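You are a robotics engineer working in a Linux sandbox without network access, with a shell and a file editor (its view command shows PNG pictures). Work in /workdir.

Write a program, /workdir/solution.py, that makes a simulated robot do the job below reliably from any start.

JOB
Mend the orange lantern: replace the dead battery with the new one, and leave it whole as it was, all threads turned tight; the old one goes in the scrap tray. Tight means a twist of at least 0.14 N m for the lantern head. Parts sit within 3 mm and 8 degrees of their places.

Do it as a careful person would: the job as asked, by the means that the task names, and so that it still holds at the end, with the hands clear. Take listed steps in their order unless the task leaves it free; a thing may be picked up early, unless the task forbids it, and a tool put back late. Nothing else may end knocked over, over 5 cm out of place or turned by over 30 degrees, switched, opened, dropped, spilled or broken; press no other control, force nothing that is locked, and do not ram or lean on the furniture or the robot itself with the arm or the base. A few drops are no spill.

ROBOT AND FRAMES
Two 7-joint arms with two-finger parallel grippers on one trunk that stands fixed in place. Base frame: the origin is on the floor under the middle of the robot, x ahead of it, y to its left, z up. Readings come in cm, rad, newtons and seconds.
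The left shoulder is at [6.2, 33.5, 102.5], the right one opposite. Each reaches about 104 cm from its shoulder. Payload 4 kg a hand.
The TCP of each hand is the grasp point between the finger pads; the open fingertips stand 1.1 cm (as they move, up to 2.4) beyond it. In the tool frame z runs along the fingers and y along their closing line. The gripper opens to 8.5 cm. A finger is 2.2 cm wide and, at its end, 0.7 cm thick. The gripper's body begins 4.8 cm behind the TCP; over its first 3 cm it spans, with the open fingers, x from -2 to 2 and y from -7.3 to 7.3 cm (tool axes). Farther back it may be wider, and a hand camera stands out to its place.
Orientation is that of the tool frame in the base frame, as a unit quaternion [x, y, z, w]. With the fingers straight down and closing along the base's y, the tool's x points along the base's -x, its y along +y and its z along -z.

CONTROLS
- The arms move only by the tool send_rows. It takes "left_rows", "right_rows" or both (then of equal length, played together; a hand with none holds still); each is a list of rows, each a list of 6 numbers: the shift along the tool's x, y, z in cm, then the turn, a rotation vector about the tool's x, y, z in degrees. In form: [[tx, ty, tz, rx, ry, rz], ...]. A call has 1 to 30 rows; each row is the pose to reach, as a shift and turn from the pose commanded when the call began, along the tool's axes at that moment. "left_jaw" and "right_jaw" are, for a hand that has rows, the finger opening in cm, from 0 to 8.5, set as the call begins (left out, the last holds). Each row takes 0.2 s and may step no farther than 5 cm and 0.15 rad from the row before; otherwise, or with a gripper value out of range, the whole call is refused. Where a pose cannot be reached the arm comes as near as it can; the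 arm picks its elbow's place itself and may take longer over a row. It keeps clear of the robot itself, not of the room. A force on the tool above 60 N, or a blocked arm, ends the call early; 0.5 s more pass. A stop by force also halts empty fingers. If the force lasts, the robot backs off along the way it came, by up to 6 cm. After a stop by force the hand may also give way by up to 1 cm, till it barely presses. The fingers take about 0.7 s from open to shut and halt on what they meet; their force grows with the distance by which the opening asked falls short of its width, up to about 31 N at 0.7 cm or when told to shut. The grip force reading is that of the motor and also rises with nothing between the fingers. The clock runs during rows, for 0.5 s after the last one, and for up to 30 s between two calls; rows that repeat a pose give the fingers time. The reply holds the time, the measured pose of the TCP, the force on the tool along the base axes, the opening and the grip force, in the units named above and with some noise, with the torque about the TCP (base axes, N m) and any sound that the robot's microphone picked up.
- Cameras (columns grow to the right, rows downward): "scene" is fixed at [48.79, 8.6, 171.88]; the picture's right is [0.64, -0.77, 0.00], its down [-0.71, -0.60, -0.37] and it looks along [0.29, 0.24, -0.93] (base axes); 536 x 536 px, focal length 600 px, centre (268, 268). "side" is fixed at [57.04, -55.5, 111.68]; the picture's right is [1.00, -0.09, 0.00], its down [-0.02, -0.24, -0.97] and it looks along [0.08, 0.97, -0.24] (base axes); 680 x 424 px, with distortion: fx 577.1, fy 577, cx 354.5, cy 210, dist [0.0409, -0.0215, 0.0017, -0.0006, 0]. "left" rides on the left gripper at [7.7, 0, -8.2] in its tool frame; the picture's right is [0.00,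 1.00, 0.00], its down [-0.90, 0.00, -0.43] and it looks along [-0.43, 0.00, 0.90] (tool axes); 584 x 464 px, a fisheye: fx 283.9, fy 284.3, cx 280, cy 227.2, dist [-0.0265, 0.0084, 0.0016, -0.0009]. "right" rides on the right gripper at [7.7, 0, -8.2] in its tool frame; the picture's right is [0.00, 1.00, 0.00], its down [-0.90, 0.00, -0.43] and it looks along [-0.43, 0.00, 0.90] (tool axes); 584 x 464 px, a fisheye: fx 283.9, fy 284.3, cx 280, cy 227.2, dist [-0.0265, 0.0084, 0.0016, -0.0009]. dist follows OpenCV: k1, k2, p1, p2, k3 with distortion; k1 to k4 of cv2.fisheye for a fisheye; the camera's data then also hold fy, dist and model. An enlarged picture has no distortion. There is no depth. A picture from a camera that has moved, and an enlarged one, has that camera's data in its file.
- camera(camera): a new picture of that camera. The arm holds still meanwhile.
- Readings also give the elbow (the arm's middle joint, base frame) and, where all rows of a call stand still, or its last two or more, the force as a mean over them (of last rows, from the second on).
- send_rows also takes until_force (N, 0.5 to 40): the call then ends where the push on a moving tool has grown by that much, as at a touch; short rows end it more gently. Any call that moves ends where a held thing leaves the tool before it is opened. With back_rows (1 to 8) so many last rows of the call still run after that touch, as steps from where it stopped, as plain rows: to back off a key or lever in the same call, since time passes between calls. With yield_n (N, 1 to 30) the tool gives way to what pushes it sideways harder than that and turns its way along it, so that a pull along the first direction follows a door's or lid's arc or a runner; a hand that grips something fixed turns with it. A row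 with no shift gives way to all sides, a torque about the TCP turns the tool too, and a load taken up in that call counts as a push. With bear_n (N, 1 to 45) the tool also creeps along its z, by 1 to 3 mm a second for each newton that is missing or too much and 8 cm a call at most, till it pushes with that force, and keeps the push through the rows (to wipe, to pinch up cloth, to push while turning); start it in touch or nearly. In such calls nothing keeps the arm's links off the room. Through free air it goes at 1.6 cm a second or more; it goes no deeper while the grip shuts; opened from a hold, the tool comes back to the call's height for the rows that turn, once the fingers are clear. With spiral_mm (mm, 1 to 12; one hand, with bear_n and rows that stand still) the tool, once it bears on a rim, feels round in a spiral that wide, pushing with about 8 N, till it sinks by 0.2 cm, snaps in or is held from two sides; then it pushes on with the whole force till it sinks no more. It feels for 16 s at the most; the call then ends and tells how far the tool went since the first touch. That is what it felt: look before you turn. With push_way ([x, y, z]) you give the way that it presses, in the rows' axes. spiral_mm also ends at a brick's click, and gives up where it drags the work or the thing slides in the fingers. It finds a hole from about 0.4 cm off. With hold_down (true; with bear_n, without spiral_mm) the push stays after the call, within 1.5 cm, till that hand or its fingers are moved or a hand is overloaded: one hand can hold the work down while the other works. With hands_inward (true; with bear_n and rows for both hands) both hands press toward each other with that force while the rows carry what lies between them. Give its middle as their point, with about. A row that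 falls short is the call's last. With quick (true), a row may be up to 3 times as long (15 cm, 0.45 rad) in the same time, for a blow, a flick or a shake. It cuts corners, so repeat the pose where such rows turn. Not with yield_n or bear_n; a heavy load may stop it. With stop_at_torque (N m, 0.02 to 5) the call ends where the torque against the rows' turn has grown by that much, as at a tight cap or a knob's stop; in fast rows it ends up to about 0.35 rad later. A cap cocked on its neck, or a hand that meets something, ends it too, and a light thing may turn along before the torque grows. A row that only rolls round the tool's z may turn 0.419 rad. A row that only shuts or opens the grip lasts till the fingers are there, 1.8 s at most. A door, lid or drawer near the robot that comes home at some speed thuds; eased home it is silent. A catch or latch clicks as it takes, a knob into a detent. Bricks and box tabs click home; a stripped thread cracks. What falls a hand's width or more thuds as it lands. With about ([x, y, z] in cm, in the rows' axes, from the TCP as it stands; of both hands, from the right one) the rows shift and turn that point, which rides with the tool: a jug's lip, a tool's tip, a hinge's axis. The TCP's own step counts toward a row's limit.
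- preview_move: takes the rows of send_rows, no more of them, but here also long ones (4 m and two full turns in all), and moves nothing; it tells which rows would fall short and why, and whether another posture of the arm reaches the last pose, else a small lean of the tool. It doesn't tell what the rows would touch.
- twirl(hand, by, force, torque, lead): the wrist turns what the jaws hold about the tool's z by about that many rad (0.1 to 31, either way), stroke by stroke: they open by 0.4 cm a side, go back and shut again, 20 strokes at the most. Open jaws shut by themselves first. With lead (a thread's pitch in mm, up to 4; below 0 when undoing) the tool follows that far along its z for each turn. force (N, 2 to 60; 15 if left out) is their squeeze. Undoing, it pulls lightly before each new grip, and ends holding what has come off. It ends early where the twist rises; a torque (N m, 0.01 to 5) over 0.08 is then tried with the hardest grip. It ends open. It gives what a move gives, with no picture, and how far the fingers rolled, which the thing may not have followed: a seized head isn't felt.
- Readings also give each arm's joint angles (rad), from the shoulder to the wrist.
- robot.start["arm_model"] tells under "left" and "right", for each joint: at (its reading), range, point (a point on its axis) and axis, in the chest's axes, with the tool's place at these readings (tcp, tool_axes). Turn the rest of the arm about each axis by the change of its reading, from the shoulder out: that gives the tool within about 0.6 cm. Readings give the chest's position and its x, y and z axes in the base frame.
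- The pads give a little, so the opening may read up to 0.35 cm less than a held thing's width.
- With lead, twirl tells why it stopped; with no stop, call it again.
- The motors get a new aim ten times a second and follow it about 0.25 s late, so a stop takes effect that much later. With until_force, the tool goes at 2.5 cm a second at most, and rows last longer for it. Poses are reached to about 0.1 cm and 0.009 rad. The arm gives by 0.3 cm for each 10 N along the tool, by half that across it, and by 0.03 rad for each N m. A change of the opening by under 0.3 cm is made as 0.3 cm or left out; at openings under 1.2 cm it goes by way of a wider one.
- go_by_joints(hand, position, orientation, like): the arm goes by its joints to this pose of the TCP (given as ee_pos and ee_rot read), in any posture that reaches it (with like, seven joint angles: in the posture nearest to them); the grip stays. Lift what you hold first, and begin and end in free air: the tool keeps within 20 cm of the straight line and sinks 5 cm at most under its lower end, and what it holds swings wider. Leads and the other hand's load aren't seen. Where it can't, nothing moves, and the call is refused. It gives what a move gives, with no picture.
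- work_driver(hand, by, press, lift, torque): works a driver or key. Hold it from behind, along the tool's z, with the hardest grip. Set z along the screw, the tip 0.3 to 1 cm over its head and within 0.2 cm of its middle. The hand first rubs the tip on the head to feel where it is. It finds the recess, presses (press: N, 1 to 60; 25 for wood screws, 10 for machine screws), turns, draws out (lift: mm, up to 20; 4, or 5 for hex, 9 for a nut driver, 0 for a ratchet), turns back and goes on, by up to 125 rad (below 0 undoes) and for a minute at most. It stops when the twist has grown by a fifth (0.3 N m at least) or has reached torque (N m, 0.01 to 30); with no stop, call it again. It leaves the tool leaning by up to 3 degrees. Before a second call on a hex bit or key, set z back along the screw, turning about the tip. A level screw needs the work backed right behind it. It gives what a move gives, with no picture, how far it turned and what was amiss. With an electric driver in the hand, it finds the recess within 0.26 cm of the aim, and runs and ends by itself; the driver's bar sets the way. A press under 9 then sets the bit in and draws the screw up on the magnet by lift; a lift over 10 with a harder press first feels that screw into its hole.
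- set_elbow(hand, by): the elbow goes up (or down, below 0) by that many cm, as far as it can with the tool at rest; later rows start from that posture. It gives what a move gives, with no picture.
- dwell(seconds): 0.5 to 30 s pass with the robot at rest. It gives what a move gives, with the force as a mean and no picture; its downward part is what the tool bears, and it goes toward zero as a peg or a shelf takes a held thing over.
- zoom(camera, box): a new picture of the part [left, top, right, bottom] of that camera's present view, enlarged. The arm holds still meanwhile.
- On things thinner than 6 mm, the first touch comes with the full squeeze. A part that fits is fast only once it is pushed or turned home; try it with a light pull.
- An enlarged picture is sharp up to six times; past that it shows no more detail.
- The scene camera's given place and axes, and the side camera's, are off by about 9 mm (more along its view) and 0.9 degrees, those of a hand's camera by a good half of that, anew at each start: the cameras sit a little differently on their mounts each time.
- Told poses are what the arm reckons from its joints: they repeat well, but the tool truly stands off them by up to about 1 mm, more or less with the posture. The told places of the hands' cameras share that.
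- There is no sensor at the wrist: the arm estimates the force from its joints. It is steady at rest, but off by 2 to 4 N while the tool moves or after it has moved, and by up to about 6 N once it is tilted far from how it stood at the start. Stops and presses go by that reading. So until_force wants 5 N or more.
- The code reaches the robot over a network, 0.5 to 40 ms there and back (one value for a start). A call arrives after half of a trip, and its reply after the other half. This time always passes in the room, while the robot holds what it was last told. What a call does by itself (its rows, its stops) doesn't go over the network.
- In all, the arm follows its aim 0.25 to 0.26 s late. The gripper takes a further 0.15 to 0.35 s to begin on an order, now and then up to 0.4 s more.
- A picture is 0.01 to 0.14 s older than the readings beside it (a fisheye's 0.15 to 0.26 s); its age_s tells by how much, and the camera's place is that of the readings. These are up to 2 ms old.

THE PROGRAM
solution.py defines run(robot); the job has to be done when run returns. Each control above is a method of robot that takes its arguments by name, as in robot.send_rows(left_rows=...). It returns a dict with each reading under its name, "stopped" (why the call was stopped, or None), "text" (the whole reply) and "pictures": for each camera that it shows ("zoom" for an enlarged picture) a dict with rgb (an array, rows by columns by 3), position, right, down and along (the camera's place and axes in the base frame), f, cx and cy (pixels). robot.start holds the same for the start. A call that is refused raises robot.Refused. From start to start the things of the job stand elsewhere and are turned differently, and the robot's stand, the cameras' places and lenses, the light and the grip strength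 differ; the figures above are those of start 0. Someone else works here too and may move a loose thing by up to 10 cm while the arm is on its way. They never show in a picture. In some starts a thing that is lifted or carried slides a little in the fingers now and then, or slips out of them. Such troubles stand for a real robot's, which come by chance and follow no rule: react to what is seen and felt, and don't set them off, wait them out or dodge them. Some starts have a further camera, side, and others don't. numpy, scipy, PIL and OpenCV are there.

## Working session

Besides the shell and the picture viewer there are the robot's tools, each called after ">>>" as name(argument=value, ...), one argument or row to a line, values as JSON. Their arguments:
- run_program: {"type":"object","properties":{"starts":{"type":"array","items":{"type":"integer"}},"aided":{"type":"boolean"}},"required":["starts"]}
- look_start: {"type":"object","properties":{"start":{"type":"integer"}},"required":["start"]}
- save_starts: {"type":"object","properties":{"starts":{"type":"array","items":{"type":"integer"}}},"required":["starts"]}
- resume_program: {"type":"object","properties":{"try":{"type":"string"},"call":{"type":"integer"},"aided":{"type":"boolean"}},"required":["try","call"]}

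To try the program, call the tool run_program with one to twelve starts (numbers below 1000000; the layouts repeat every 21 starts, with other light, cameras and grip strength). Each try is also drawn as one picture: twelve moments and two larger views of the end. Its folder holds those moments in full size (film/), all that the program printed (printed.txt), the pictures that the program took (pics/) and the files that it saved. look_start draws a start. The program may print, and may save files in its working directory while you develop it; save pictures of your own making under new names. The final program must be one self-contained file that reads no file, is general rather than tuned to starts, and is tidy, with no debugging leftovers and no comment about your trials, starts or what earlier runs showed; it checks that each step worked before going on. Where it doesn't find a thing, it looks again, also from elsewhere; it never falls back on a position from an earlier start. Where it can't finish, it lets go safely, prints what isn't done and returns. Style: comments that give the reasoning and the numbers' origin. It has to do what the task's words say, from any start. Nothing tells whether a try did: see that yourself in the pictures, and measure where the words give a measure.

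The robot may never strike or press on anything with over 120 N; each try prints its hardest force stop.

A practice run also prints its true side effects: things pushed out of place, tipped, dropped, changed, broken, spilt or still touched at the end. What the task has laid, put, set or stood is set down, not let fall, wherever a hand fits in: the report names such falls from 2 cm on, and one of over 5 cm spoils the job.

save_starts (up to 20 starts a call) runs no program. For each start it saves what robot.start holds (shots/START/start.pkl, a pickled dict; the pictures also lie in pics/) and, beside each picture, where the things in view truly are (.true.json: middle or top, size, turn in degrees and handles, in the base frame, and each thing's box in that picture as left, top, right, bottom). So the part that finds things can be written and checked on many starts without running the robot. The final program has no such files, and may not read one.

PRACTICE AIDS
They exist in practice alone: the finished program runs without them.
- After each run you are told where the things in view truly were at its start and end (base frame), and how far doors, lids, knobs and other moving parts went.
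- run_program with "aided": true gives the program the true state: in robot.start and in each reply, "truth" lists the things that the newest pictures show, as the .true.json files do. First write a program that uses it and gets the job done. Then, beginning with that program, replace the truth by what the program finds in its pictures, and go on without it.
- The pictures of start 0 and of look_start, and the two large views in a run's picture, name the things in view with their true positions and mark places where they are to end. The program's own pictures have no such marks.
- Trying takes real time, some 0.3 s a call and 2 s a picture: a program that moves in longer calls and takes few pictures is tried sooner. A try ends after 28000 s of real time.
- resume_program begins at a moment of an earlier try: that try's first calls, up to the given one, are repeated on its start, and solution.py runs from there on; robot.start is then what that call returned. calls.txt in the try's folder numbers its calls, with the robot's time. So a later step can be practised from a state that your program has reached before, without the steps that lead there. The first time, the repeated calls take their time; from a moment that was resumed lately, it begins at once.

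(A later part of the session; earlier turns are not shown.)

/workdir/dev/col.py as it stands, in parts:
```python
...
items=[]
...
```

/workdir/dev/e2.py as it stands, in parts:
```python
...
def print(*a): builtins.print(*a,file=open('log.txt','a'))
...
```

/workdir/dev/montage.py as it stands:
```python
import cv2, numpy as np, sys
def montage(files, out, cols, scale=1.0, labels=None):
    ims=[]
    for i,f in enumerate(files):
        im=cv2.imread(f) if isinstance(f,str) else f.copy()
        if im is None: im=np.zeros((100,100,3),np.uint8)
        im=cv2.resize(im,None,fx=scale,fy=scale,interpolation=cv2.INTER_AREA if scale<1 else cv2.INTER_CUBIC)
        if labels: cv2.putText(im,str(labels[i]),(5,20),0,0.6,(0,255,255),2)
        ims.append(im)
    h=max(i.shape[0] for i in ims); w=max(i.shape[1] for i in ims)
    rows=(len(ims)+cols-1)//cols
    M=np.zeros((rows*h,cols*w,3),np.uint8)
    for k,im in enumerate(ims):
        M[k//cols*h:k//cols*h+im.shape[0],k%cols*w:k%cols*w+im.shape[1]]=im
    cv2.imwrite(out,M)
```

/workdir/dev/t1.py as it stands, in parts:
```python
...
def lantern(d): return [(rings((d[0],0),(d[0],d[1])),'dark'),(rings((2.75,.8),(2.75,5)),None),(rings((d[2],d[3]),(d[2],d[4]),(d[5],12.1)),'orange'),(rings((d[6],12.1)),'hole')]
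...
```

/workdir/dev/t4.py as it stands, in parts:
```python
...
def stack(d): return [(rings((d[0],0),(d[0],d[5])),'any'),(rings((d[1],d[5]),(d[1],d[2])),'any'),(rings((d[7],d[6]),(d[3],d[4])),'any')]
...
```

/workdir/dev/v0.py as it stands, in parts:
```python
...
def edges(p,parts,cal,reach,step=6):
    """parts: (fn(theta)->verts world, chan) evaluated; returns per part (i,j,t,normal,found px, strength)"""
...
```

```bash
cd /workdir/src; cat > 10_shapes.py <<'E'
"""Change the battery of the orange lantern.

The lantern is a white body on a black foot. The battery stands in a pocket of the body, on it
rests a loose stack (contact cap, light, reflector, lens), and the orange head is screwed down
over that. One arm unscrews the head, lifts the stack off in one piece, swaps the batteries and
builds the lantern up again, pressing the foot on the bench so that the body doesn't turn along.

Each thing is measured just before it is handled, by fitting its outline to the edges in the
hand camera's picture. Lengths are in cm and angles in degrees.
"""
import math

import cv2
import numpy as np
from scipy import ndimage
from scipy.spatial.transform import Rotation

UP = np.array([0.0, 0.0, 1.0])
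DOWN = Rotation.from_quat([0, 1, 0, 0])     # the tool with its fingers straight down, at yaw 0
STILL = [0.0] * 6


class GiveUp(Exception):
    """The job can't be carried on."""


class Lost(Exception):
    """The thing that should be in the fingers isn't."""


def turn(axis, angle):
    return Rotation.from_euler(axis, angle, degrees=True)


def attitude(yaw, lean=0.0):
    """The tool pointing down, turned by yaw, then leant about the fingers' closing line."""
    return turn('z', yaw) * DOWN * turn('y', lean)


def nearest(angle, to, period=360):
    return angle + period * round((to - angle) / period)


def bearing(vector):
    return math.degrees(math.atan2(vector[1], vector[0]))


def apart(a, b):
    return math.hypot(a[0] - b[0], a[1] - b[1])


# ---------------------------------------------------------------------------------------------
# Shapes. A shape is a list of convex parts (corner points, surface), each hiding those before
# it as seen from above. Its origin is the middle of its underside. The sizes are the parts'
# own, measured by fitting these outlines to close-up pictures.

def drum(*sections, x=0.0):
    """A round part from its (radius, height) sections."""
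    around = np.radians(np.arange(0, 360, 6))
    return np.vstack([np.c_[x + r * np.cos(around), r * np.sin(around), np.full(60, z)]
                      for r, z in sections])


def block(xs, ys, zs):
    return np.array([[x, y, z] for x in xs for y in ys for z in zs], float)


def posed(parts, at, rotation=Rotation.identity()):
    return [(rotation.apply(points) + at, surface) for points, surface in parts]


def battery(surface, terminal, hidden=0.0):
    """A battery, its long side along x, without the lower end that a pocket hides."""
    return [(block((-1.74, 1.74), (-1.09, 1.09), (hidden, 6.1)), surface),
            (drum((terminal, 6.29), x=-1), 'trim'), (drum((terminal, 6.29), x=1), 'trim')]


NECK = 5.8      # height of the body's top, into which the pocket is sunk
BODY = [(drum((4.19, 0), (4.19, 0.85)), 'dark'),
        (drum((2.8, 1.03), (2.8, 4.75), (2.35, NECK)), 'white')]
POCKET = [(drum((2.35, NECK)), 'trim'), (block((-1.81, 1.81), (-1.16, 1.16), (NECK,)), 'dark')]
STACK = [(drum((2.39, 0), (2.39, 2.15)), 'blue'), (drum((2.34, 2.15), (2.34, 5.05)), 'black'),
         (drum((2.07, 4.95), (2.04, 5.9)), 'trim')]
HEAD = [(drum((2.85, 0), (2.85, 6.97), (2.72, 7.25)), 'orange'), (drum((1.8, 7.25)), 'hole')]
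TRAY = [(np.vstack([drum((0.9, z), x=x) + [0, y, 0]
                    for x in (-5.1, 5.1) for y in (-4.1, 4.1) for z in (0, 3)])[::5], 'red')]


def finger_length(gap):
    """How far the fingertips stand beyond the TCP: they swing on links 5.7 long, which stand
    straight at an opening of 1.2 and give the stated 1.1 at the full opening."""
    return 2.4 - 5.715 + math.sqrt(5.715 ** 2 - (gap / 2 - 0.59) ** 2)


def gripper(gap):
    """Body, pads, knuckles and links of the gripper in the tool frame."""
    tip, half = finger_length(gap), gap / 2
    parts = [block((-2, 2), (-7.3, 7.3), (-7.8, -5.4))]
    for side in (1, -1):
        parts += [block((-1.1, 1.1), (half, half + 0.8), (tip - 0.1, tip - 3.9)) * [1, side, 1],
                  block((-1.4, 1.4), (half + 0.7, half + 2.2), (tip - 2.4, tip - 5)) * [1, side, 1],
                  np.vstack([block((-1.5, 1.5), (half + 0.2, half + 3.5), (tip - 4.6,)),
                             block((-2, 2), (1.6, 7.3), (-5.4,))]) * [1, side, 1]]
    return [(points, None) for points in parts]


E
cat > 20_vision.py <<'E'
# ---------------------------------------------------------------------------------------------
# Pictures

BENCH_RGB = np.array([125, 150, 129])   # pictures are balanced so that the bench has this colour

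# Ranges of hue (degrees), saturation and value of the surfaces in a balanced picture. The
# battery's sides mirror the bench and go green, but stay far more saturated than it.
COLOURS = {'bench': [(95, 150, 0.09, 0.28, 0.22, 9)],
           'orange': [(6.5, 26, 0.35, 1, 0.1, 9)],
           'red': [(-14, 6.5, 0.3, 1, 0.15, 9)],
           'teal': [(152, 195, 0.12, 1, 0.12, 9), (130, 152, 0.3, 1, 0.12, 9)],
           'blue': [(175, 245, 0.2, 1, 0, 0.5)],
           'white': [(-60, 300, 0, 0.14, 0.24, 9)],
           'dark': [(-60, 300, 0, 1, 0, 0.3)],
           'black': [(-60, 300, 0, 1, 0, 0.33)]}

# The mix of R, G and B that drops when one leaves a surface; at the others any change counts.
EDGES = {'dark': (-0.6, -0.4, 0), 'white': (0.5, 0, 0.5), 'orange': (1, -1, 0),
         'red': (1, -1, 0), 'hole': (-1, 1, 0)}


def white_balance(picture):
    """Channel gains that undo a camera's colour cast, taken from the pale green bench top."""
    rgb = cv2.GaussianBlur(picture['rgb'].astype(np.float32), (0, 0), 1)
    hue, saturation, value = cv2.split(cv2.cvtColor(rgb / 255, cv2.COLOR_RGB2HSV))
    green = (hue > 60) & (hue < 172) & (saturation > 0.08) & (saturation < 0.35) & (value > 0.3)
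    return BENCH_RGB / np.median(rgb[green], axis=0) if green.mean() > 0.02 else np.ones(3)


class View:
    """A picture with its camera, and the shapes known to stand in front of everything in it."""

    def __init__(self, picture, gain, mount=np.zeros(6), front=()):
        self.lens, self.front = picture, list(front)
        self.rgb = cv2.GaussianBlur((picture['rgb'] * gain).astype(np.float32), (0, 0), 1)
        self.size = np.array(self.rgb.shape[1::-1])
        self.masks = {}
        self.remount(mount)

    def remount(self, mount):
        """Correct the told camera pose by a shift and a rotation vector in its own axes."""
        axes = np.array([self.lens['right'], self.lens['down'], self.lens['along']])
        self.eye = np.array(self.lens['position']) + mount[:3] @ axes
        self.axes = Rotation.from_rotvec(mount[3:]).as_matrix().T @ axes

    def project(self, points):
        lens, ray = self.lens, (points - self.eye) @ self.axes.T
        if lens.get('model') == 'fisheye':
            off_axis = np.maximum(np.hypot(ray[..., 0], ray[..., 1]), 1e-9)
            angle = np.minimum(np.arctan2(off_axis, ray[..., 2]), 1.7)
            scale = angle * np.polyval([*lens['dist'][::-1], 1], angle ** 2) / off_axis
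        else:
            scale = 1 / np.maximum(ray[..., 2], 0.5)
        focal = [lens['f'], lens.get('fy', lens['f'])]
        return ray[..., :2] * scale[..., None] * focal + [lens['cx'], lens['cy']]

    def mask(self, colour):
        if colour not in self.masks:
            hue, saturation, value = cv2.split(cv2.cvtColor(self.rgb / 255, cv2.COLOR_RGB2HSV))
            hue = (hue + 60) % 360 - 60
            self.masks[colour] = np.any([(hue >= h0) & (hue < h1) & (saturation >= s0)
                                         & (saturation <= s1) & (value >= v0) & (value <= v1)
                                         for h0, h1, s0, s1, v0, v1 in COLOURS[colour]], axis=0)
        return self.masks[colour]

    def sample(self, image, points, outside=False):
        """The image's values where the points are seen."""
        pixel = self.project(points).round().astype(int)
        inside = ((pixel >= 0) & (pixel < self.size)).all(-1)
        pixel[~inside] = 0
        return np.where(inside, image[pixel[..., 1], pixel[..., 0]], outside)

    def paint(self, parts):
        """For each pixel the number of the foremost part, counted from 1; 0 where there is none.
        The shapes in front get the numbers after those of the parts."""
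        numbers = np.zeros(self.rgb.shape[:2], np.uint8)
        for number, (points, _) in enumerate(parts + self.front, 1):
            corners = np.clip(self.project(points), -4000, 4000).round().astype(np.int32)
            cv2.fillConvexPoly(numbers, cv2.convexHull(corners), number)
        return numbers

    def likeness(self, parts):
        """The share of a part's visible pixels that have its colour, for the worst part, and
        the share of bench just around the whole shape."""
        pixels = self.project(np.vstack([points for points, _ in parts]))
        margin = int(np.clip(np.ptp(pixels, axis=0).min() / 6, 3, 30))
        left, top = np.clip(pixels.min(0).astype(int) - margin, 0, self.size - 1)
        right, bottom = np.clip(pixels.max(0).astype(int) + margin, 0, self.size - 1) + 1
        window = np.s_[top:bottom, left:right]
        numbers = self.paint(parts)[window]
        shares = [self.mask(surface)[window][numbers == number].mean()
                  for number, (_, surface) in enumerate(parts, 1)
                  if surface in COLOURS and (numbers == number).sum() > 25]
        around = self.mask('bench')[window][numbers == 0]
        return min(shares, default=0.0), around.mean() if around.size else 0.0

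    def trace(self, parts, reach):
        """Every 4 px along the visible outline of the parts, search across it for an edge.

        Returns for each sample the two corner points that it lies between, its share of the way,
        the outward normal, the edge's pixel and whether there was an edge at all."""
        foremost = cv2.dilate(self.paint(parts), np.ones((7, 7), np.uint8))
        steps = np.arange(-reach - 2, reach + 3)
        found, first = [], 0
        for number, (points, surface) in enumerate(parts, 1):
            pixels = self.project(points)
            hull = cv2.convexHull(pixels.astype(np.float32), returnPoints=False)[:, 0]
            sides = pixels[np.roll(hull, -1)] - pixels[hull]
            lengths = np.maximum(np.hypot(*sides.T), 1e-6)
            ends = np.cumsum(lengths)
            along = np.arange(2, ends[-1], 4)
            side = np.searchsorted(ends, along)
            share = 1 - (ends[side] - along) / lengths[side]
            spot = pixels[hull[side]] + sides[side] * share[:, None]
            seen = ((spot > 4) & (spot < self.size - 5)).all(1)
            seen[seen] = foremost[spot[seen, 1].astype(int), spot[seen, 0].astype(int)] <= number
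            if seen.any():
                side, share, spot = side[seen], share[seen], spot[seen]
                normal = sides[side, ::-1] * [1, -1] / lengths[side, None]
                line = (spot[:, None] + normal[:, None] * steps[:, None]).astype(np.float32)
                colours = cv2.remap(self.rgb, line[..., 0], line[..., 1], cv2.INTER_LINEAR,
                                    borderMode=cv2.BORDER_REPLICATE)
                drop = (colours[:, :-2] - colours[:, 2:]) / 2
                drop = (drop @ np.float32(EDGES[surface]) if surface in EDGES
                        else 0.7 * np.linalg.norm(drop, axis=2))
                before, here, after = drop[:, :-2], drop[:, 1:-1], drop[:, 2:]
                # Strong and near peaks win; 2 grey levels a pixel is just above the grain.
                merit = (((here >= before) & (here > after) & (here > 2)) * np.sqrt(np.abs(here))
                         * np.exp(-0.5 * (steps[2:-2] / reach) ** 2))
                best = np.arange(len(merit)), merit.argmax(1)
                bend = np.minimum(before[best] - 2 * here[best] + after[best], -1e-6)
                offset = steps[2:-2][best[1]] + np.clip((before[best] - after[best]) / bend / 2, -1, 1)
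                found.append((first + hull[side], first + np.roll(hull, -1)[side], share, normal,
                              spot + normal * offset[:, None], merit[best] > 0))
            first += len(points)
        return [np.concatenate(column) for column in zip(*found)]

    def misses(self, parts, trace):
        """By how many pixels the outline passes each traced edge."""
        start, end, share, normal, edge, _ = trace
        pixels = self.project(np.vstack([points for points, _ in parts]))
        return ((pixels[start] + (pixels[end] - pixels[start]) * share[:, None] - edge) * normal).sum(1)


def fit(views, model, guess, spread, reaches):
    """Fit model(values, view), a shape, to the edges of the views.

    spread is how far each value may be expected to lie from its guess. The edges are traced anew
    within each of the shrinking reaches. Returns the values and the share of the outline that
    has an edge within 1.5 px."""
    guess, spread = np.array(guess, float), np.array(spread, float)
    scaled, unit = np.zeros(len(guess)), np.eye(len(guess))

    def misses(scaled):
        return np.concatenate([view.misses(model(guess + scaled * spread, view), trace)
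                               for view, trace in zip(views, traces)])

    for reach in reaches:
        traces = [view.trace(model(guess + scaled * spread, view), reach) for view in views]
        if not all(traces):
            return guess, 0.0
        real = np.concatenate([trace[5] for trace in traces])
        miss, step = misses(scaled), np.zeros(len(guess))
        slopes = np.stack([(misses(scaled + 0.01 * axis) - miss) / 0.01 for axis in unit], axis=1)
        for _ in range(6):
            # Cauchy weights drop stray edges. Neighbouring samples err together, so each counts
            # as if it were good to 2.5 px only.
            weight = real / (1 + ((miss + slopes @ step) / (reach / 4)) ** 2) / 2.5 ** 2
            step = -np.linalg.solve(slopes.T @ (slopes * weight[:, None]) + unit,
                                    slopes.T @ (weight * miss) + scaled)
        scaled = scaled + step
    return guess + scaled * spread, float(np.mean(real & (np.abs(misses(scaled)) < 1.5)))


def scan(view, parts, places):
    """The place at which the shape's colours fit the picture best, or None if they fit nowhere.

    Only what has bench around it counts, which rules out the drawings on the leaflet."""
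    quick = 0
    for points, surface in parts:
        if surface in COLOURS:
            few = points[::max(1, len(points) // 16)]
            inner = 0.85 * few + 0.15 * points.mean(0)
            quick = quick + view.sample(view.mask(surface), places[:, None] + inner).mean(1)
    ring = np.abs(np.vstack([points for points, _ in parts])[:, :2]).max() + 3
    around = view.sample(view.mask('bench'), places[:, None] + drum((ring, 0))[::4]).mean(1)
    best, best_score = None, 0.5
    for place in places[np.argsort(-quick * np.minimum(around, 0.2))[:150]]:
        colour, bench = view.likeness(posed(parts, place))
        score = colour * min(1, bench / 0.3)
        if score > best_score:
            best, best_score = place, score
    return best


E
cd ..; cat > dev/lib.py <<'E'
import sys,pickle,glob,json,time; sys.path.insert(0,'/workdir/dev')
from montage import montage
for f in sorted(glob.glob('/workdir/src/*.py')): exec(compile(open(f).read(),f,'exec'))
np.set_printoptions(precision=2, suppress=True, linewidth=170)
def load(d): return pickle.load(open(d+'/data.pkl','rb'))
RUNS=[d for d in sorted(glob.glob('/workdir/runs/018*'))+['/workdir/runs/015_start1'] if d[-6:] not in('start4','start9')]
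def T(t,n): return np.array(t[n].get('centre',t[n].get('top')),float)
def draw(s,parts,reach=4):
    im=s.lens['rgb'][:,:,::-1].copy(); E=s.trace(parts,reach)
    if not E: return im
    r=s.misses(parts,E)
    for x,n,e,g in zip(E[4],E[3],r,E[5]): cv2.circle(im,tuple(int(v) for v in (x+n*e).round()),1,(0,255,0) if abs(e)<1.5 and g else (0,0,255),-1)
    return im
E
cat > dev/t5.py <<'E'
from lib import *
X,Y=np.meshgrid(np.arange(35,105.),np.arange(-75,75.),indexing='ij'); P=np.c_[X.ravel(),Y.ravel(),np.full(X.size,74.)]
SH={'lantern body':BODY+posed(HEAD,4.85*UP),'new battery':battery('teal',.3),'scrap tray inside':TRAY}
def go(tag,v,t,shapes):
    out=tag
    for n,parts in shapes.items():
        t0=time.time(); p=scan(v,parts,P)
        if n not in t: out+=f' | {n[:4]} notruth {p}'; continue
        if p is None: out+=f' | {n[:4]} NONE'; continue
        model=lambda x,v: posed(parts,np.r_[x[:2],74],turn('z',x[2]))
        x,s=max((fit([v],model,np.r_[p[:2],y],[1,1,15],(6,3,2)) for y in (range(0,180,20) if n[:3] in('new','scr') else [0])),key=lambda r:r[1])
        out+=f" | {n[:4]} {np.linalg.norm(p[:2]-T(t,n)[:2]):.1f} {np.linalg.norm(x[:2]-T(t,n)[:2]):.1f} y{(x[2]-t[n]['yaw']+90)%180-90 if n[:3] in('new','scr') else 0:.0f} s{s:.2f} l{v.likeness(model(x,v))[0]:.2f} {time.time()-t0:.1f}s"
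    print(out)
for i in range(20):
    s=pickle.load(open(f'/workdir/shots/{i}/start.pkl','rb')); t={t['name']:t for t in json.load(open(f'/workdir/shots/{i}/pics/000_scene.true.json'))['things']}
    p=s['pictures']['scene']; go(f's{i}',View(p,white_balance(p)),t,SH)
M=pickle.load(open('mounts.pkl','rb'))
for R in RUNS:
    D=load(R); g=white_balance(D[0][1])
    def V(e): _,p,r,t=e; return View(p,g,M[R],posed(gripper(r['left_finger_gap']),r['left_ee_pos'],Rotation.from_quat(r['left_ee_rot'])))
    go(R[-7:],V(D[0]),D[0][3],SH)
    go('     20',V(D[20]),D[20][3],{'lantern body':BODY+POCKET[:1],'contact cap':STACK,'lantern head':HEAD,'new battery':battery('teal',.3)})
E
cd dev; python t5.py
```

```text
s0 | lant 1.8 1.4 y0 s0.99 l0.72 0.1s | new  0.9 1.2 y-1 s1.00 l0.83 0.1s | scra 1.0 1.0 y-0 s0.67 l0.84 0.1s
s1 | lant 0.5 0.7 y0 s1.00 l0.87 0.1s | new  0.4 0.4 y-1 s0.97 l0.78 0.1s | scra 2.1 1.8 y1 s0.60 l0.85 0.1s
s2 | lant NONE | new  1.9 1.6 y-1 s1.00 l0.60 0.1s | scra 1.0 1.0 y-0 s0.69 l0.82 0.1s
s3 | lant NONE | new  0.7 0.7 y-29 s0.67 l0.59 0.1s | scra 1.3 2.1 y-89 s0.58 l0.77 0.1s
s4 | lant 1.4 1.0 y0 s1.00 l0.74 0.1s | new  1.2 1.2 y0 s0.90 l0.83 0.1s | scra 1.3 1.3 y0 s1.00 l0.88 0.1s
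s5 | lant NONE | new  1.3 1.9 y-4 s0.96 l0.75 0.1s | scra 2.7 2.3 y-1 s0.66 l0.85 0.1s
s6 | lant 0.5 0.6 y0 s0.98 l0.69 0.1s | new  0.6 0.4 y-0 s0.94 l0.66 0.1s | scra 0.8 0.7 y-0 s0.62 l0.87 0.1s
s7 | lant 1.5 1.2 y0 s1.00 l0.81 0.1s | new  1.4 1.3 y1 s0.92 l0.78 0.1s | scra 2.1 1.2 y-2 s0.77 l0.86 0.1s
s8 | lant NONE | new  1.9 1.8 y-5 s0.75 l0.77 0.1s | scra 1.2 1.4 y0 s0.69 l0.83 0.1s
s9 | lant 2.8 2.5 y0 s1.00 l0.82 0.1s | new  3.4 2.6 y4 s0.80 l0.71 0.1s | scra 3.3 3.0 y1 s0.70 l0.84 0.1s
s10 | lant NONE | new  NONE | scra 3.0 2.9 y1 s0.60 l0.85 0.1s
s11 | lant NONE | new  1.0 0.9 y-1 s0.97 l0.74 0.1s | scra 1.2 1.4 y-0 s0.68 l0.85 0.1s
s12 | lant NONE | new  1.3 1.3 y14 s0.71 l0.62 0.1s | scra 1.5 1.4 y-0 s0.75 l0.85 0.1s
s13 | lant NONE | new  1.9 2.0 y53 s0.81 l0.62 0.1s | scra 1.6 1.1 y1 s1.00 l0.90 0.1s
s14 | lant 0.4 0.2 y0 s0.98 l0.87 0.1s | new  0.4 0.1 y-1 s0.93 l0.79 0.1s | scra 0.8 0.4 y2 s0.67 l0.83 0.1s
s15 | lant NONE | new  1.3 1.5 y-5 s0.88 l0.86 0.1s | scra 1.0 1.0 y0 s0.67 l0.89 0.1s
s16 | lant 0.8 0.6 y0 s1.00 l0.80 0.1s | new  0.8 0.6 y-4 s0.96 l0.93 0.1s | scra 0.8 0.6 y-0 s0.73 l0.85 0.1s
s17 | lant NONE | new  1.6 1.7 y43 s0.68 l0.65 0.1s | scra 1.3 1.5 y-1 s0.61 l0.84 0.1s
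s18 | lant 1.5 1.3 y0 s0.98 l0.86 0.1s | new  1.5 1.5 y2 s0.97 l0.73 0.1s | scra 1.0 0.9 y0 s0.49 l0.84 0.1s
s19 | lant 1.0 0.7 y0 s0.99 l0.69 0.1s | new  0.6 0.8 y1 s1.00 l0.87 0.1s | scra 0.3 0.7 y-1 s1.00 l0.89 0.1s
start10 | lant 0.2 0.1 y0 s1.00 l0.73 0.2s | new  5.1 5.2 y76 s1.00 l0.49 0.1s | scra 1.8 1.5 y89 s0.66 l0.96 0.1s
     20 | lant NONE | cont NONE | lant NONE | new  0.6 0.7 y-89 s0.42 l0.63 0.1s
start11 | lant NONE | new  0.2 0.0 y-0 s1.00 l0.68 0.1s | scra 1.8 1.8 y0 s0.53 l0.97 0.1s
     20 | lant 25.7 25.8 y0 s0.17 l0.95 0.1s | cont 1.4 1.4 y0 s0.16 l0.67 0.1s | lant 1.6 0.1 y0 s0.91 l0.92 0.1s | new  0.2 0.1 y-0 s0.96 l0.95 0.1s
start13 | lant NONE | new  0.5 0.8 y13 s0.62 l0.54 0.1s | scra 2.8 1.9 y89 s0.77 l0.96 0.1s
     20 | lant 17.5 17.5 y0 s0.00 l1.00 0.1s | cont NONE | lant 0.7 0.1 y0 s0.92 l0.93 0.1s | new  0.5 0.1 y4 s0.85 l0.94 0.1s
start14 | lant NONE | new  1.0 0.9 y-0 s0.63 l0.84 0.1s | scra 1.8 1.6 y-90 s0.67 l0.97 0.1s
     20 | lant 0.3 0.3 y0 s0.97 l0.97 0.1s | cont NONE | lant NONE | new  0.9 0.4 y16 s0.44 l0.77 0.1s
start15 | lant NONE | new  0.5 0.1 y0 s1.00 l0.94 0.1s | scra 1.8 1.6 y90 s0.49 l0.85 0.1s
     20 | lant 54.9 54.9 y0 s0.08 l0.98 0.1s | cont 108.9 108.9 y0 s0.00 l1.00 0.1s | lant 0.7 0.2 y0 s0.97 l0.92 0.1s | new  0.5 0.2 y-5 s0.68 l0.92 0.1s
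_start2 | lant NONE | new  0.4 0.3 y0 s0.98 l0.83 0.1s | scra 2.8 2.6 y-2 s0.40 l0.97 0.1s
     20 | lant 0.5 0.2 y0 s0.99 l0.95 0.1s | cont 46.1 46.1 y0 s0.00 l0.86 0.1s | lant 0.7 0.2 y0 s0.94 l0.96 0.1s | new  0.4 0.2 y-0 s1.00 l0.97 0.1s
_start3 | lant 62.7 62.7 y0 s0.00 l0.98 0.2s | new  0.5 0.1 y1 s1.00 l0.92 0.1s | scra 2.8 2.9 y89 s0.27 l0.98 0.1s
     20 | lant 0.7 0.2 y0 s0.98 l0.96 0.1s | cont NONE | lant 0.4 0.2 y0 s0.71 l0.89 0.1s | new  0.5 0.1 y-1 s0.93 l0.96 0.1s
_start5 | lant 58.7 58.7 y0 s0.00 l1.00 0.2s | new  0.4 0.1 y2 s0.86 l0.94 0.1s | scra 2.8 2.6 y71 s0.32 l0.98 0.1s
     20 | lant 0.5 0.1 y0 s0.98 l0.93 0.1s | cont NONE | lant 0.4 0.1 y0 s0.93 l0.94 0.1s | new  0.8 0.8 y35 s0.35 l0.68 0.1s
_start7 | lant 0.1 0.1 y0 s1.00 l0.74 0.2s | new  0.3 0.1 y-1 s0.85 l0.91 0.1s | scra 3.8 3.9 y87 s0.21 l0.98 0.1s
     20 | lant 0.1 0.1 y0 s0.94 l0.91 0.1s | cont NONE | lant 0.6 0.2 y0 s1.00 l0.86 0.1s | new  0.3 0.1 y2 s0.97 l0.94 0.1s
_start8 | lant NONE | new  0.4 0.1 y-1 s0.95 l0.77 0.1s | scra 1.8 1.4 y89 s0.69 l0.89 0.1s
     20 | lant 45.0 44.7 y0 s0.18 l0.85 0.1s | cont 35.9 35.9 y0 s0.00 l1.00 0.1s | lant 0.2 0.1 y0 s1.00 l0.92 0.1s | new  0.6 0.4 y-13 s0.41 l0.81 0.1s
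_start1 | lant NONE | new  0.6 0.2 y3 s0.97 l0.70 0.1s | scra 1.8 0.5 y-1 s0.88 l0.95 0.1s
     20 | lant 0.5 0.1 y0 s0.97 l0.95 0.1s | cont NONE | lant 0.4 0.1 y0 s0.99 l0.94 0.1s | new  0.4 0.1 y-0 s0.62 l0.92 0.1s
```

```bash
cd /workdir; python - <<'E'
import re
f='src/20_vision.py'; s=open(f).read()
a=s.index('    def likeness(self'); b=s.index('    def trace(self')
s=s[:a]+'''    def likeness(self, parts):
        """How well the picture's colours suit the shape, from 0 to 1, and the share of bench just
        around it. Small parts count for more than their area; a mostly hidden shape counts less."""
        pixels = self.project(np.vstack([points for points, _ in parts]))
        margin = int(np.clip(np.ptp(pixels, axis=0).min() / 6, 3, 30))
        left, top = np.clip(pixels.min(0).astype(int) - margin, 0, self.size - 1)
        right, bottom = np.clip(pixels.max(0).astype(int) + margin, 0, self.size - 1) + 1
        window = np.s_[top:bottom, left:right]
        numbers = self.paint(parts)[window]
        suited, weights = 0.0, 1e-9
        for number, (_, surface) in enumerate(parts, 1):
            own = numbers == number
            if surface in COLOURS and own.any():
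                suited += self.mask(surface)[window][own].mean() * math.sqrt(own.sum())
                weights += math.sqrt(own.sum())
        area = cv2.contourArea(cv2.convexHull(pixels.astype(np.float32)))
        visible = np.count_nonzero((numbers > 0) & (numbers <= len(parts))) / max(area, 60)
        around = self.mask('bench')[window][numbers == 0]
        return suited / weights * min(1, visible / 0.6), around.mean() if around.size else 0.0

'''+s[b:]
a=s.index('    def paint(self'); b=s.index('    def likeness(self')
s=s[:a]+'''    def paint(self, parts):
        """For each pixel the number of the foremost part, counted from 1: 0 where there is none,
        255 where a shape in front hides it."""
        numbers = np.zeros(self.rgb.shape[:2], np.uint8)
        for number, (points, _) in enumerate(parts, 1):
            corners = np.clip(self.project(points), -4000, 4000).round().astype(np.int32)
            cv2.fillConvexPoly(numbers, cv2.convexHull(corners), number)
        return numbers | self.hidden

'''+s[b:]
s=s.replace("self.lens, self.front = picture, list(front)","self.lens = picture")
s=s.replace("""        self.remount(mount)

""","""        self.remount(mount)
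        self.hidden = np.uint8(0)
        self.hidden = np.where(self.paint(front) > 0, 255, 0).astype(np.uint8)

""")
a=s.index('def scan(')
s=s[:a]+'''def scan(view, parts, places, yaws=(0,)):
    """The up to three places, with their yaws, at which the shape's colours suit the picture best.

    Only what has bench around it counts, which rules out the drawings on the leaflet."""
    quick = 1
    for points, surface in parts:
        if surface in COLOURS:
            inner = 0.8 * points[::max(1, len(points) // 16)] + 0.2 * points.mean(0)
            shown = view.mask(surface) & (view.hidden == 0)
            quick = quick * (0.05 + view.sample(shown, places[:, None] + inner).mean(1))
    ring = np.abs(np.vstack([points for points, _ in parts])[:, :2]).max() + 3
    around = view.sample(view.mask('bench'), places[:, None] + drum((ring, 0))[::4]).mean(1)
    rated = []
    for place in places[np.argsort(-quick * np.minimum(around, 0.2))[:150]]:
        for yaw in yaws:
            colour, bench = view.likeness(posed(parts, place, turn('z', yaw)))
            rated.append((colour * min(1, bench / 0.3), place, yaw))
    best = []
    for score, place, yaw in sorted(rated, key=lambda entry: -entry[0]):
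        if score > 0.45 and len(best) < 3 and all(apart(place, other) > 2.5 for other, _ in best):
            best.append((place, yaw))
    return best


'''
open(f,'w').write(s)
f='dev/t5.py'; s=open(f).read()
a=s.index('def go('); b=s.index('for i in range(20)')
s=s[:a]+'''def go(tag,v,t,shapes):
    out=tag
    for n,parts in shapes.items():
        bx=n[:3] in('new','scr'); t0=time.time(); C=scan(v,parts,P,range(0,180,30) if bx else [0])
        if not C: out+=f' | {n[:4]} NONE'; continue
        model=lambda x,v: posed(parts,np.r_[x[:2],74],turn('z',x[2]))
        r=[]
        for p,y in C:
            x,s=fit([v],model,np.r_[p[:2],y],[1,1,15],(10,6,3,2)); r.append((s*v.likeness(model(x,v))[0],s,x))
        r.sort(key=lambda e:-e[0]); q,s,x=r[0]
        out+=f" | {n[:4]} {np.linalg.norm(x[:2]-T(t,n)[:2]):.1f} y{(x[2]-t[n]['yaw']+90)%180-90 if bx else 0:.0f} s{s:.2f} l{q/max(s,.01):.2f} {[round(float(e[0]),1) for e in r[1:]]}"
    print(out)
'''+s[b:]
open(f,'w').write(s)
E
cd dev; time python t5.py
```

```text
s0 | lant 1.4 y0 s0.99 l0.86 [0.0, 0.0] | new  1.2 y-4 s1.00 l0.84 [] | scra 1.1 y1 s0.69 l0.83 [0.4, 0.1]
s1 | lant 0.7 y0 s1.00 l0.91 [0.0, 0.0] | new  0.5 y-13 s0.75 l0.80 [] | scra 1.2 y1 s0.71 l0.86 [0.1, 0.1]
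s2 | lant 1.2 y0 s0.97 l0.79 [0.1, 0.0] | new  1.1 y1 s0.65 l0.62 [] | scra 1.6 y0 s0.69 l0.82 [0.3, 0.2]
s3 | lant 0.9 y0 s0.97 l0.88 [0.1, 0.0] | new  0.7 y-32 s0.66 l0.56 [] | scra 0.7 y-0 s0.55 l0.85 [0.4, 0.1]
s4 | lant 1.0 y0 s0.99 l0.87 [0.0, 0.0] | new  1.2 y0 s0.90 l0.83 [0.2] | scra 1.3 y-1 s1.00 l0.88 [0.4, 0.3]
s5 | lant 1.8 y0 s0.99 l0.85 [0.0, 0.0] | new  1.9 y-10 s0.74 l0.74 [] | scra 1.9 y-0 s0.70 l0.85 [0.2, 0.1]
s6 | lant 0.6 y0 s0.98 l0.91 [0.0, 0.0] | new  0.4 y-4 s0.94 l0.67 [0.2] | scra 0.5 y-0 s0.71 l0.88 [0.1, 0.1]
s7 | lant 1.2 y0 s1.00 l0.92 [0.0, 0.0] | new  1.3 y3 s0.84 l0.77 [] | scra 1.2 y-2 s0.75 l0.85 [0.2, 0.1]
s8 | lant 1.6 y0 s0.95 l0.84 [0.0, 0.0] | new  1.9 y-6 s0.75 l0.78 [] | scra 2.2 y-0 s0.69 l0.82 [0.4, 0.2]
s9 | lant 2.5 y0 s1.00 l0.87 [] | new  2.6 y8 s0.77 l0.72 [] | scra 3.0 y1 s0.72 l0.84 [0.3, 0.2]
s10 | lant 1.7 y0 s0.99 l0.87 [0.0, 0.0] | new  1.6 y5 s0.93 l0.63 [] | scra 2.1 y0 s0.73 l0.86 [0.1, 0.1]
s11 | lant 1.1 y0 s0.99 l0.85 [0.1, 0.0] | new  0.9 y-1 s0.97 l0.74 [] | scra 1.4 y-0 s0.68 l0.84 [0.4, 0.2]
s12 | lant 1.0 y0 s0.97 l0.85 [0.0, 0.0] | new  1.2 y18 s0.55 l0.69 [] | scra 1.4 y-1 s0.74 l0.85 [0.2, 0.1]
s13 | lant 1.4 y0 s0.89 l0.82 [0.0, 0.0] | new  1.6 y-12 s0.81 l0.68 [] | scra 1.1 y1 s1.00 l0.90 [0.4, 0.3]
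s14 | lant 0.2 y0 s0.98 l0.91 [0.0, 0.0] | new  0.2 y2 s1.00 l0.83 [] | scra 0.3 y0 s0.78 l0.84 [0.1, 0.1]
s15 | lant 1.4 y0 s0.99 l0.89 [0.1, 0.0] | new  1.5 y2 s0.89 l0.85 [] | scra 1.5 y-0 s0.71 l0.89 [0.3, 0.2]
s16 | lant 0.6 y0 s1.00 l0.89 [0.1, 0.0] | new  0.6 y-0 s0.96 l0.88 [] | scra 0.6 y-0 s0.71 l0.85 [0.3, 0.2]
s17 | lant 1.3 y0 s0.99 l0.88 [0.0] | new  1.3 y-1 s1.00 l0.73 [] | scra 1.2 y-1 s0.84 l0.85 [0.2, 0.2]
s18 | lant 1.3 y0 s0.98 l0.91 [] | new  1.4 y-14 s0.79 l0.72 [0.1] | scra 1.6 y0 s0.54 l0.84 [0.3, 0.2]
s19 | lant 0.7 y0 s0.99 l0.86 [0.0, 0.0] | new  0.8 y1 s1.00 l0.87 [] | scra 0.7 y-1 s1.00 l0.89 [0.4, 0.4]
start10 | lant 0.1 y0 s1.00 l0.91 [0.1] | new  0.3 y-10 s0.90 l0.89 [0.5] | scra 1.5 y89 s0.70 l0.96 [0.3, 0.0]
     20 | lant 14.3 y0 s0.26 l0.54 [0.1, 0.1] | cont 32.8 y0 s0.29 l0.57 [0.1, 0.1] | lant NONE | new  0.8 y-1 s0.48 l0.84 [0.2]
start11 | lant 0.1 y0 s1.00 l0.90 [0.1] | new  0.0 y-0 s1.00 l0.68 [0.1] | scra 1.6 y90 s0.66 l0.96 [0.2, 0.0]
     20 | lant 0.1 y0 s1.00 l0.93 [0.1, 0.1] | cont 0.1 y0 s0.82 l0.77 [0.1, 0.0] | lant 0.1 y0 s0.96 l0.92 [0.9, 0.2] | new  0.1 y-0 s0.96 l0.95 [0.2]
start13 | lant 0.1 y0 s1.00 l0.92 [] | new  0.2 y-62 s0.49 l0.58 [] | scra 0.9 y-0 s0.58 l0.80 [0.4, 0.2]
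     20 | lant 0.1 y0 s0.99 l0.94 [0.1, 0.1] | cont 0.0 y0 s0.87 l0.87 [0.1, 0.1] | lant 0.1 y0 s0.96 l0.93 [0.3, 0.0] | new  0.1 y-0 s0.94 l0.95 [0.2]
start14 | lant 0.1 y0 s1.00 l0.91 [0.1] | new  0.0 y2 s1.00 l0.90 [0.3, 0.3] | scra 1.7 y-90 s0.64 l0.96 [0.1, 0.0]
     20 | lant 0.3 y0 s0.97 l0.97 [0.2, 0.1] | cont 0.3 y0 s0.87 l0.86 [0.3, 0.1] | lant NONE | new  0.1 y1 s1.00 l0.97 [0.1]
start15 | lant 0.1 y0 s0.96 l0.91 [0.1] | new  0.1 y0 s1.00 l0.94 [0.2, 0.1] | scra 1.6 y-90 s0.52 l0.85 [0.4, 0.2]
     20 | lant 54.9 y0 s0.11 l0.99 [0.0, 0.0] | cont 0.2 y0 s0.78 l0.78 [0.1, 0.1] | lant 0.2 y0 s0.98 l0.93 [0.1, 0.0] | new  0.1 y0 s1.00 l0.95 [0.1]
_start2 | lant 0.2 y0 s0.99 l0.91 [] | new  0.3 y-0 s0.98 l0.84 [] | scra 1.8 y90 s0.69 l0.96 [0.6, 0.3]
     20 | lant 0.2 y0 s0.99 l0.96 [0.2, 0.2] | cont 0.3 y0 s0.96 l0.86 [0.0, 0.0] | lant 0.2 y0 s0.94 l0.96 [0.2, 0.1] | new  0.2 y0 s1.00 l0.97 [0.2]
_start3 | lant 0.2 y0 s0.99 l0.91 [] | new  0.1 y-0 s1.00 l0.90 [] | scra 1.8 y90 s0.68 l0.96 [0.5, 0.0]
     20 | lant 0.2 y0 s0.97 l0.96 [0.2, 0.2] | cont 0.1 y0 s0.79 l0.80 [0.3, 0.2] | lant 0.2 y0 s0.71 l0.89 [0.2, 0.1] | new  0.1 y-1 s1.00 l0.95 [0.2]
_start5 | lant 0.0 y0 s0.99 l0.90 [] | new  0.1 y-1 s0.88 l0.93 [] | scra 0.8 y-0 s0.80 l0.81 [0.2, 0.2]
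     20 | lant 0.1 y0 s0.98 l0.96 [0.2, 0.1] | cont 0.2 y0 s0.83 l0.84 [0.1, 0.0] | lant 0.1 y0 s0.93 l0.94 [0.2, 0.0] | new  0.0 y-0 s1.00 l0.97 []
_start7 | lant 0.1 y0 s1.00 l0.92 [] | new  0.1 y-1 s0.83 l0.91 [0.2] | scra 0.8 y-0 s0.63 l0.92 [0.5, 0.2]
     20 | lant 0.1 y0 s0.92 l0.93 [0.2, 0.1] | cont 24.0 y0 s0.46 l0.60 [0.1, 0.1] | lant NONE | new  0.1 y3 s0.97 l0.94 []
_start8 | lant 0.1 y0 s1.00 l0.92 [0.1] | new  0.1 y13 s0.60 l0.79 [0.2] | scra 0.5 y-1 s0.73 l0.90 [0.6, 0.3]
     20 | lant 0.1 y0 s0.99 l0.97 [0.2, 0.0] | cont 0.1 y0 s0.93 l0.88 [0.2, 0.1] | lant 0.1 y0 s0.99 l0.92 [0.1, 0.0] | new  0.1 y-1 s1.00 l0.96 [0.2]
_start1 | lant 0.2 y0 s1.00 l0.91 [0.1] | new  0.2 y3 s0.97 l0.70 [0.1] | scra 1.6 y90 s0.67 l0.96 [0.6, 0.1]
     20 | lant 0.1 y0 s0.97 l0.96 [0.1, 0.1] | cont 29.0 y0 s0.28 l0.55 [0.1, 0.1] | lant 0.1 y0 s0.99 l0.95 [0.2, 0.1] | new  0.2 y-0 s1.00 l0.94 []
real	0m23.399s
user	0m22.587s
sys	0m1.176s
```

```bash
cd /workdir; sed -i "s/'red': (1, -1, 0), 'hole': (-1, 1, 0)}/'red': (1, -1, 0), 'teal': (-1, 0.3, 0.3), 'hole': (-1, 1, 0)}/" src/20_vision.py; cat > dev/t6.py <<'E'
from lib import *
M=pickle.load(open('mounts.pkl','rb')); ims=[]; out=[]
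def tray(d): return [(np.vstack([drum((d[2],z),x=sx*(d[0]-d[2]-i))+[0,sy*(d[1]-d[2]-i),0] for sx in(1,-1) for sy in(1,-1) for z,i in((0,d[3]),(d[4],0),(3,0))])[::5],'red')]
for R in RUNS:
    D=load(R); g=white_balance(D[0][1])
    def V(e): _,p,r,t=e; return View(p,g,M[R],posed(gripper(r['left_finger_gap']),r['left_ee_pos'],Rotation.from_quat(r['left_ee_rot'])))
    t=D[17][3]; c=T(t,'scrap tray inside'); vs=[V(D[17]),V(D[12]),V(D[0])]
    model=lambda x,v: posed(tray(x[3:]),np.r_[x[:2],74],turn('z',x[2]))
    x,s=fit(vs,model,np.r_[c[:2],t['scrap tray inside']['yaw'],6,5,.9,.3,2.7],[.2,.2,2]+[.3]*5,(8,5,3,2)); print(x[:2]-c[:2],x[2:],s)
    if len(ims)<3: ims+=[draw(v,model(x,v)) for v in vs[:1]]
    r=[]
    for k,n,parts in ((21,'new battery',battery('teal',.29)),(22,'new battery',battery('teal',.29)),(10,'lantern body',BODY+posed(STACK,NECK*UP)),(25,'contact cap',STACK),(28,'lantern head',HEAD),(19,'lantern body',BODY+POCKET),(15,'lantern body',BODY+POCKET[:1]+posed(battery('dark',.43,4.6),1.2*UP)),(33,'lantern body',BODY+posed(HEAD,4.85*UP))):
        v=V(D[k]); t=D[k][3]; c=T(t,n); m=lambda x,v: posed(parts,np.r_[x[:2],74],turn('z',x[2]))
        x,s=fit([v],m,np.r_[c[:2]+[.2,-.2],t[n]['yaw']+5],[.5,.5,10],(20,10,5,3)); r.append(f"{k}: {np.linalg.norm(x[:2]-c[:2]):.2f} s{s:.2f} l{v.likeness(m(x,v))[0]:.2f}")
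    print('    ',' | '.join(r))
montage(ims,'/workdir/dev/m1.png',3,1)
E
cd dev; python t6.py
```

```text
[0. 0.] [-90.    6.    5.    0.9   0.3   2.7] 0.0
     21: 0.12 s0.80 l0.98 | 22: 0.15 s0.73 l0.97 | 10: 0.21 s0.64 l0.92 | 25: 0.14 s0.90 l0.74 | 28: 0.17 s0.86 l0.98 | 19: 0.07 s1.00 l0.93 | 15: 0.25 s0.89 l0.98 | 33: 0.08 s0.86 l0.92
[0.11 0.08] [-89.85   6.05   4.98   0.94   0.39   2.71] 0.7448979591836735
     21: 0.04 s0.86 l0.98 | 22: 0.05 s0.75 l0.80 | 10: 0.17 s0.69 l0.93 | 25: 0.06 s0.73 l0.88 | 28: 0.09 s0.97 l0.98 | 19: 0.07 s0.96 l0.92 | 15: 0.06 s0.67 l0.97 | 33: 0.03 s0.80 l0.96
[ 0.12 -0.  ] [-90.24   5.96   4.97   0.96   0.28   2.71] 0.7905405405405406
     21: 0.07 s0.85 l0.98 | 22: 0.05 s0.78 l0.94 | 10: 0.10 s0.65 l0.92 | 25: 0.06 s0.77 l0.82 | 28: 0.02 s0.97 l0.98 | 19: 0.06 s0.99 l0.93 | 15: 0.04 s0.88 l0.97 | 33: 0.05 s0.90 l0.95
[0.11 0.11] [-89.84   5.97   5.05   0.94   0.2    2.69] 0.953125
     21: 0.12 s0.73 l0.98 | 22: 0.10 s0.66 l0.95 | 10: 0.11 s0.94 l0.89 | 25: 0.06 s0.87 l0.93 | 28: 0.09 s0.99 l0.98 | 19: 0.11 s0.96 l0.89 | 15: 0.11 s0.87 l0.91 | 33: 0.09 s0.82 l0.96
[0. 0.] [-90.    6.    5.    0.9   0.3   2.7] 0.0
     21: 0.03 s0.80 l0.98 | 22: 0.03 s0.85 l0.86 | 10: 0.13 s0.63 l0.94 | 25: 0.05 s0.52 l0.92 | 28: 0.13 s0.98 l0.98 | 19: 0.14 s0.96 l0.94 | 15: 0.19 s0.87 l0.98 | 33: 0.10 s0.94 l0.96
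[ 0.17 -0.21] [-90.56   6.09   5.11   1.11   0.42   2.73] 0.703971119133574
     21: 0.14 s0.85 l0.98 | 22: 0.19 s0.66 l0.74 | 10: 0.17 s0.72 l0.91 | 25: 0.21 s0.78 l0.82 | 28: 0.13 s0.97 l0.97 | 19: 0.17 s0.96 l0.91 | 15: 0.10 s0.84 l0.97 | 33: 0.15 s0.74 l0.98
[0.01 0.08] [-90.16   6.04   4.87   0.87   0.29   2.68] 0.6718146718146718
     21: 0.08 s0.86 l0.97 | 22: 0.06 s0.70 l0.82 | 10: 0.03 s0.63 l0.91 | 25: 0.05 s0.80 l0.89 | 28: 0.10 s0.98 l0.97 | 19: 0.09 s0.95 l0.96 | 15: 0.06 s0.87 l0.98 | 33: 0.05 s0.77 l0.96
[0.14 0.06] [-89.84   5.99   5.05   0.98   0.29   2.7 ] 0.7609756097560976
     21: 0.07 s0.81 l0.98 | 22: 0.11 s0.77 l0.83 | 10: 0.13 s0.61 l0.91 | 25: 0.10 s0.79 l0.81 | 28: 0.04 s0.98 l0.98 | 19: 0.08 s0.98 l0.94 | 15: 0.06 s0.83 l0.96 | 33: 0.02 s1.00 l0.96
[ 0.17 -0.01] [-90.03   5.99   5.08   0.94   0.23   2.7 ] 0.8733624454148472
     21: 0.06 s0.89 l0.98 | 22: 0.09 s0.80 l0.93 | 10: 0.09 s0.67 l0.93 | 25: 0.05 s0.85 l0.91 | 28: 0.03 s1.00 l0.98 | 19: 0.07 s0.98 l0.93 | 15: 0.05 s0.87 l0.96 | 33: 0.02 s0.87 l0.95
[ 0.01 -0.08] [-90.27   5.94   5.03   0.92   0.2    2.7 ] 0.9675925925925926
     21: 0.10 s0.86 l0.98 | 22: 0.06 s0.79 l0.91 | 10: 0.08 s0.88 l0.93 | 25: 0.11 s0.76 l0.88 | 28: 0.07 s0.98 l0.98 | 19: 0.06 s0.98 l0.94 | 15: 0.08 s0.88 l0.96 | 33: 0.05 s0.92 l0.96
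[ 0.21 -0.09] [-90.52   6.07   5.03   1.02   0.55   2.67] 0.782608695652174
     21: 0.11 s0.88 l0.98 | 22: 0.10 s0.85 l0.92 | 10: 0.04 s0.73 l0.89 | 25: 0.15 s0.74 l0.78 | 28: 0.02 s0.97 l0.97 | 19: 0.03 s0.98 l0.94 | 15: 0.06 s0.87 l0.97 | 33: 0.08 s0.90 l0.94
```

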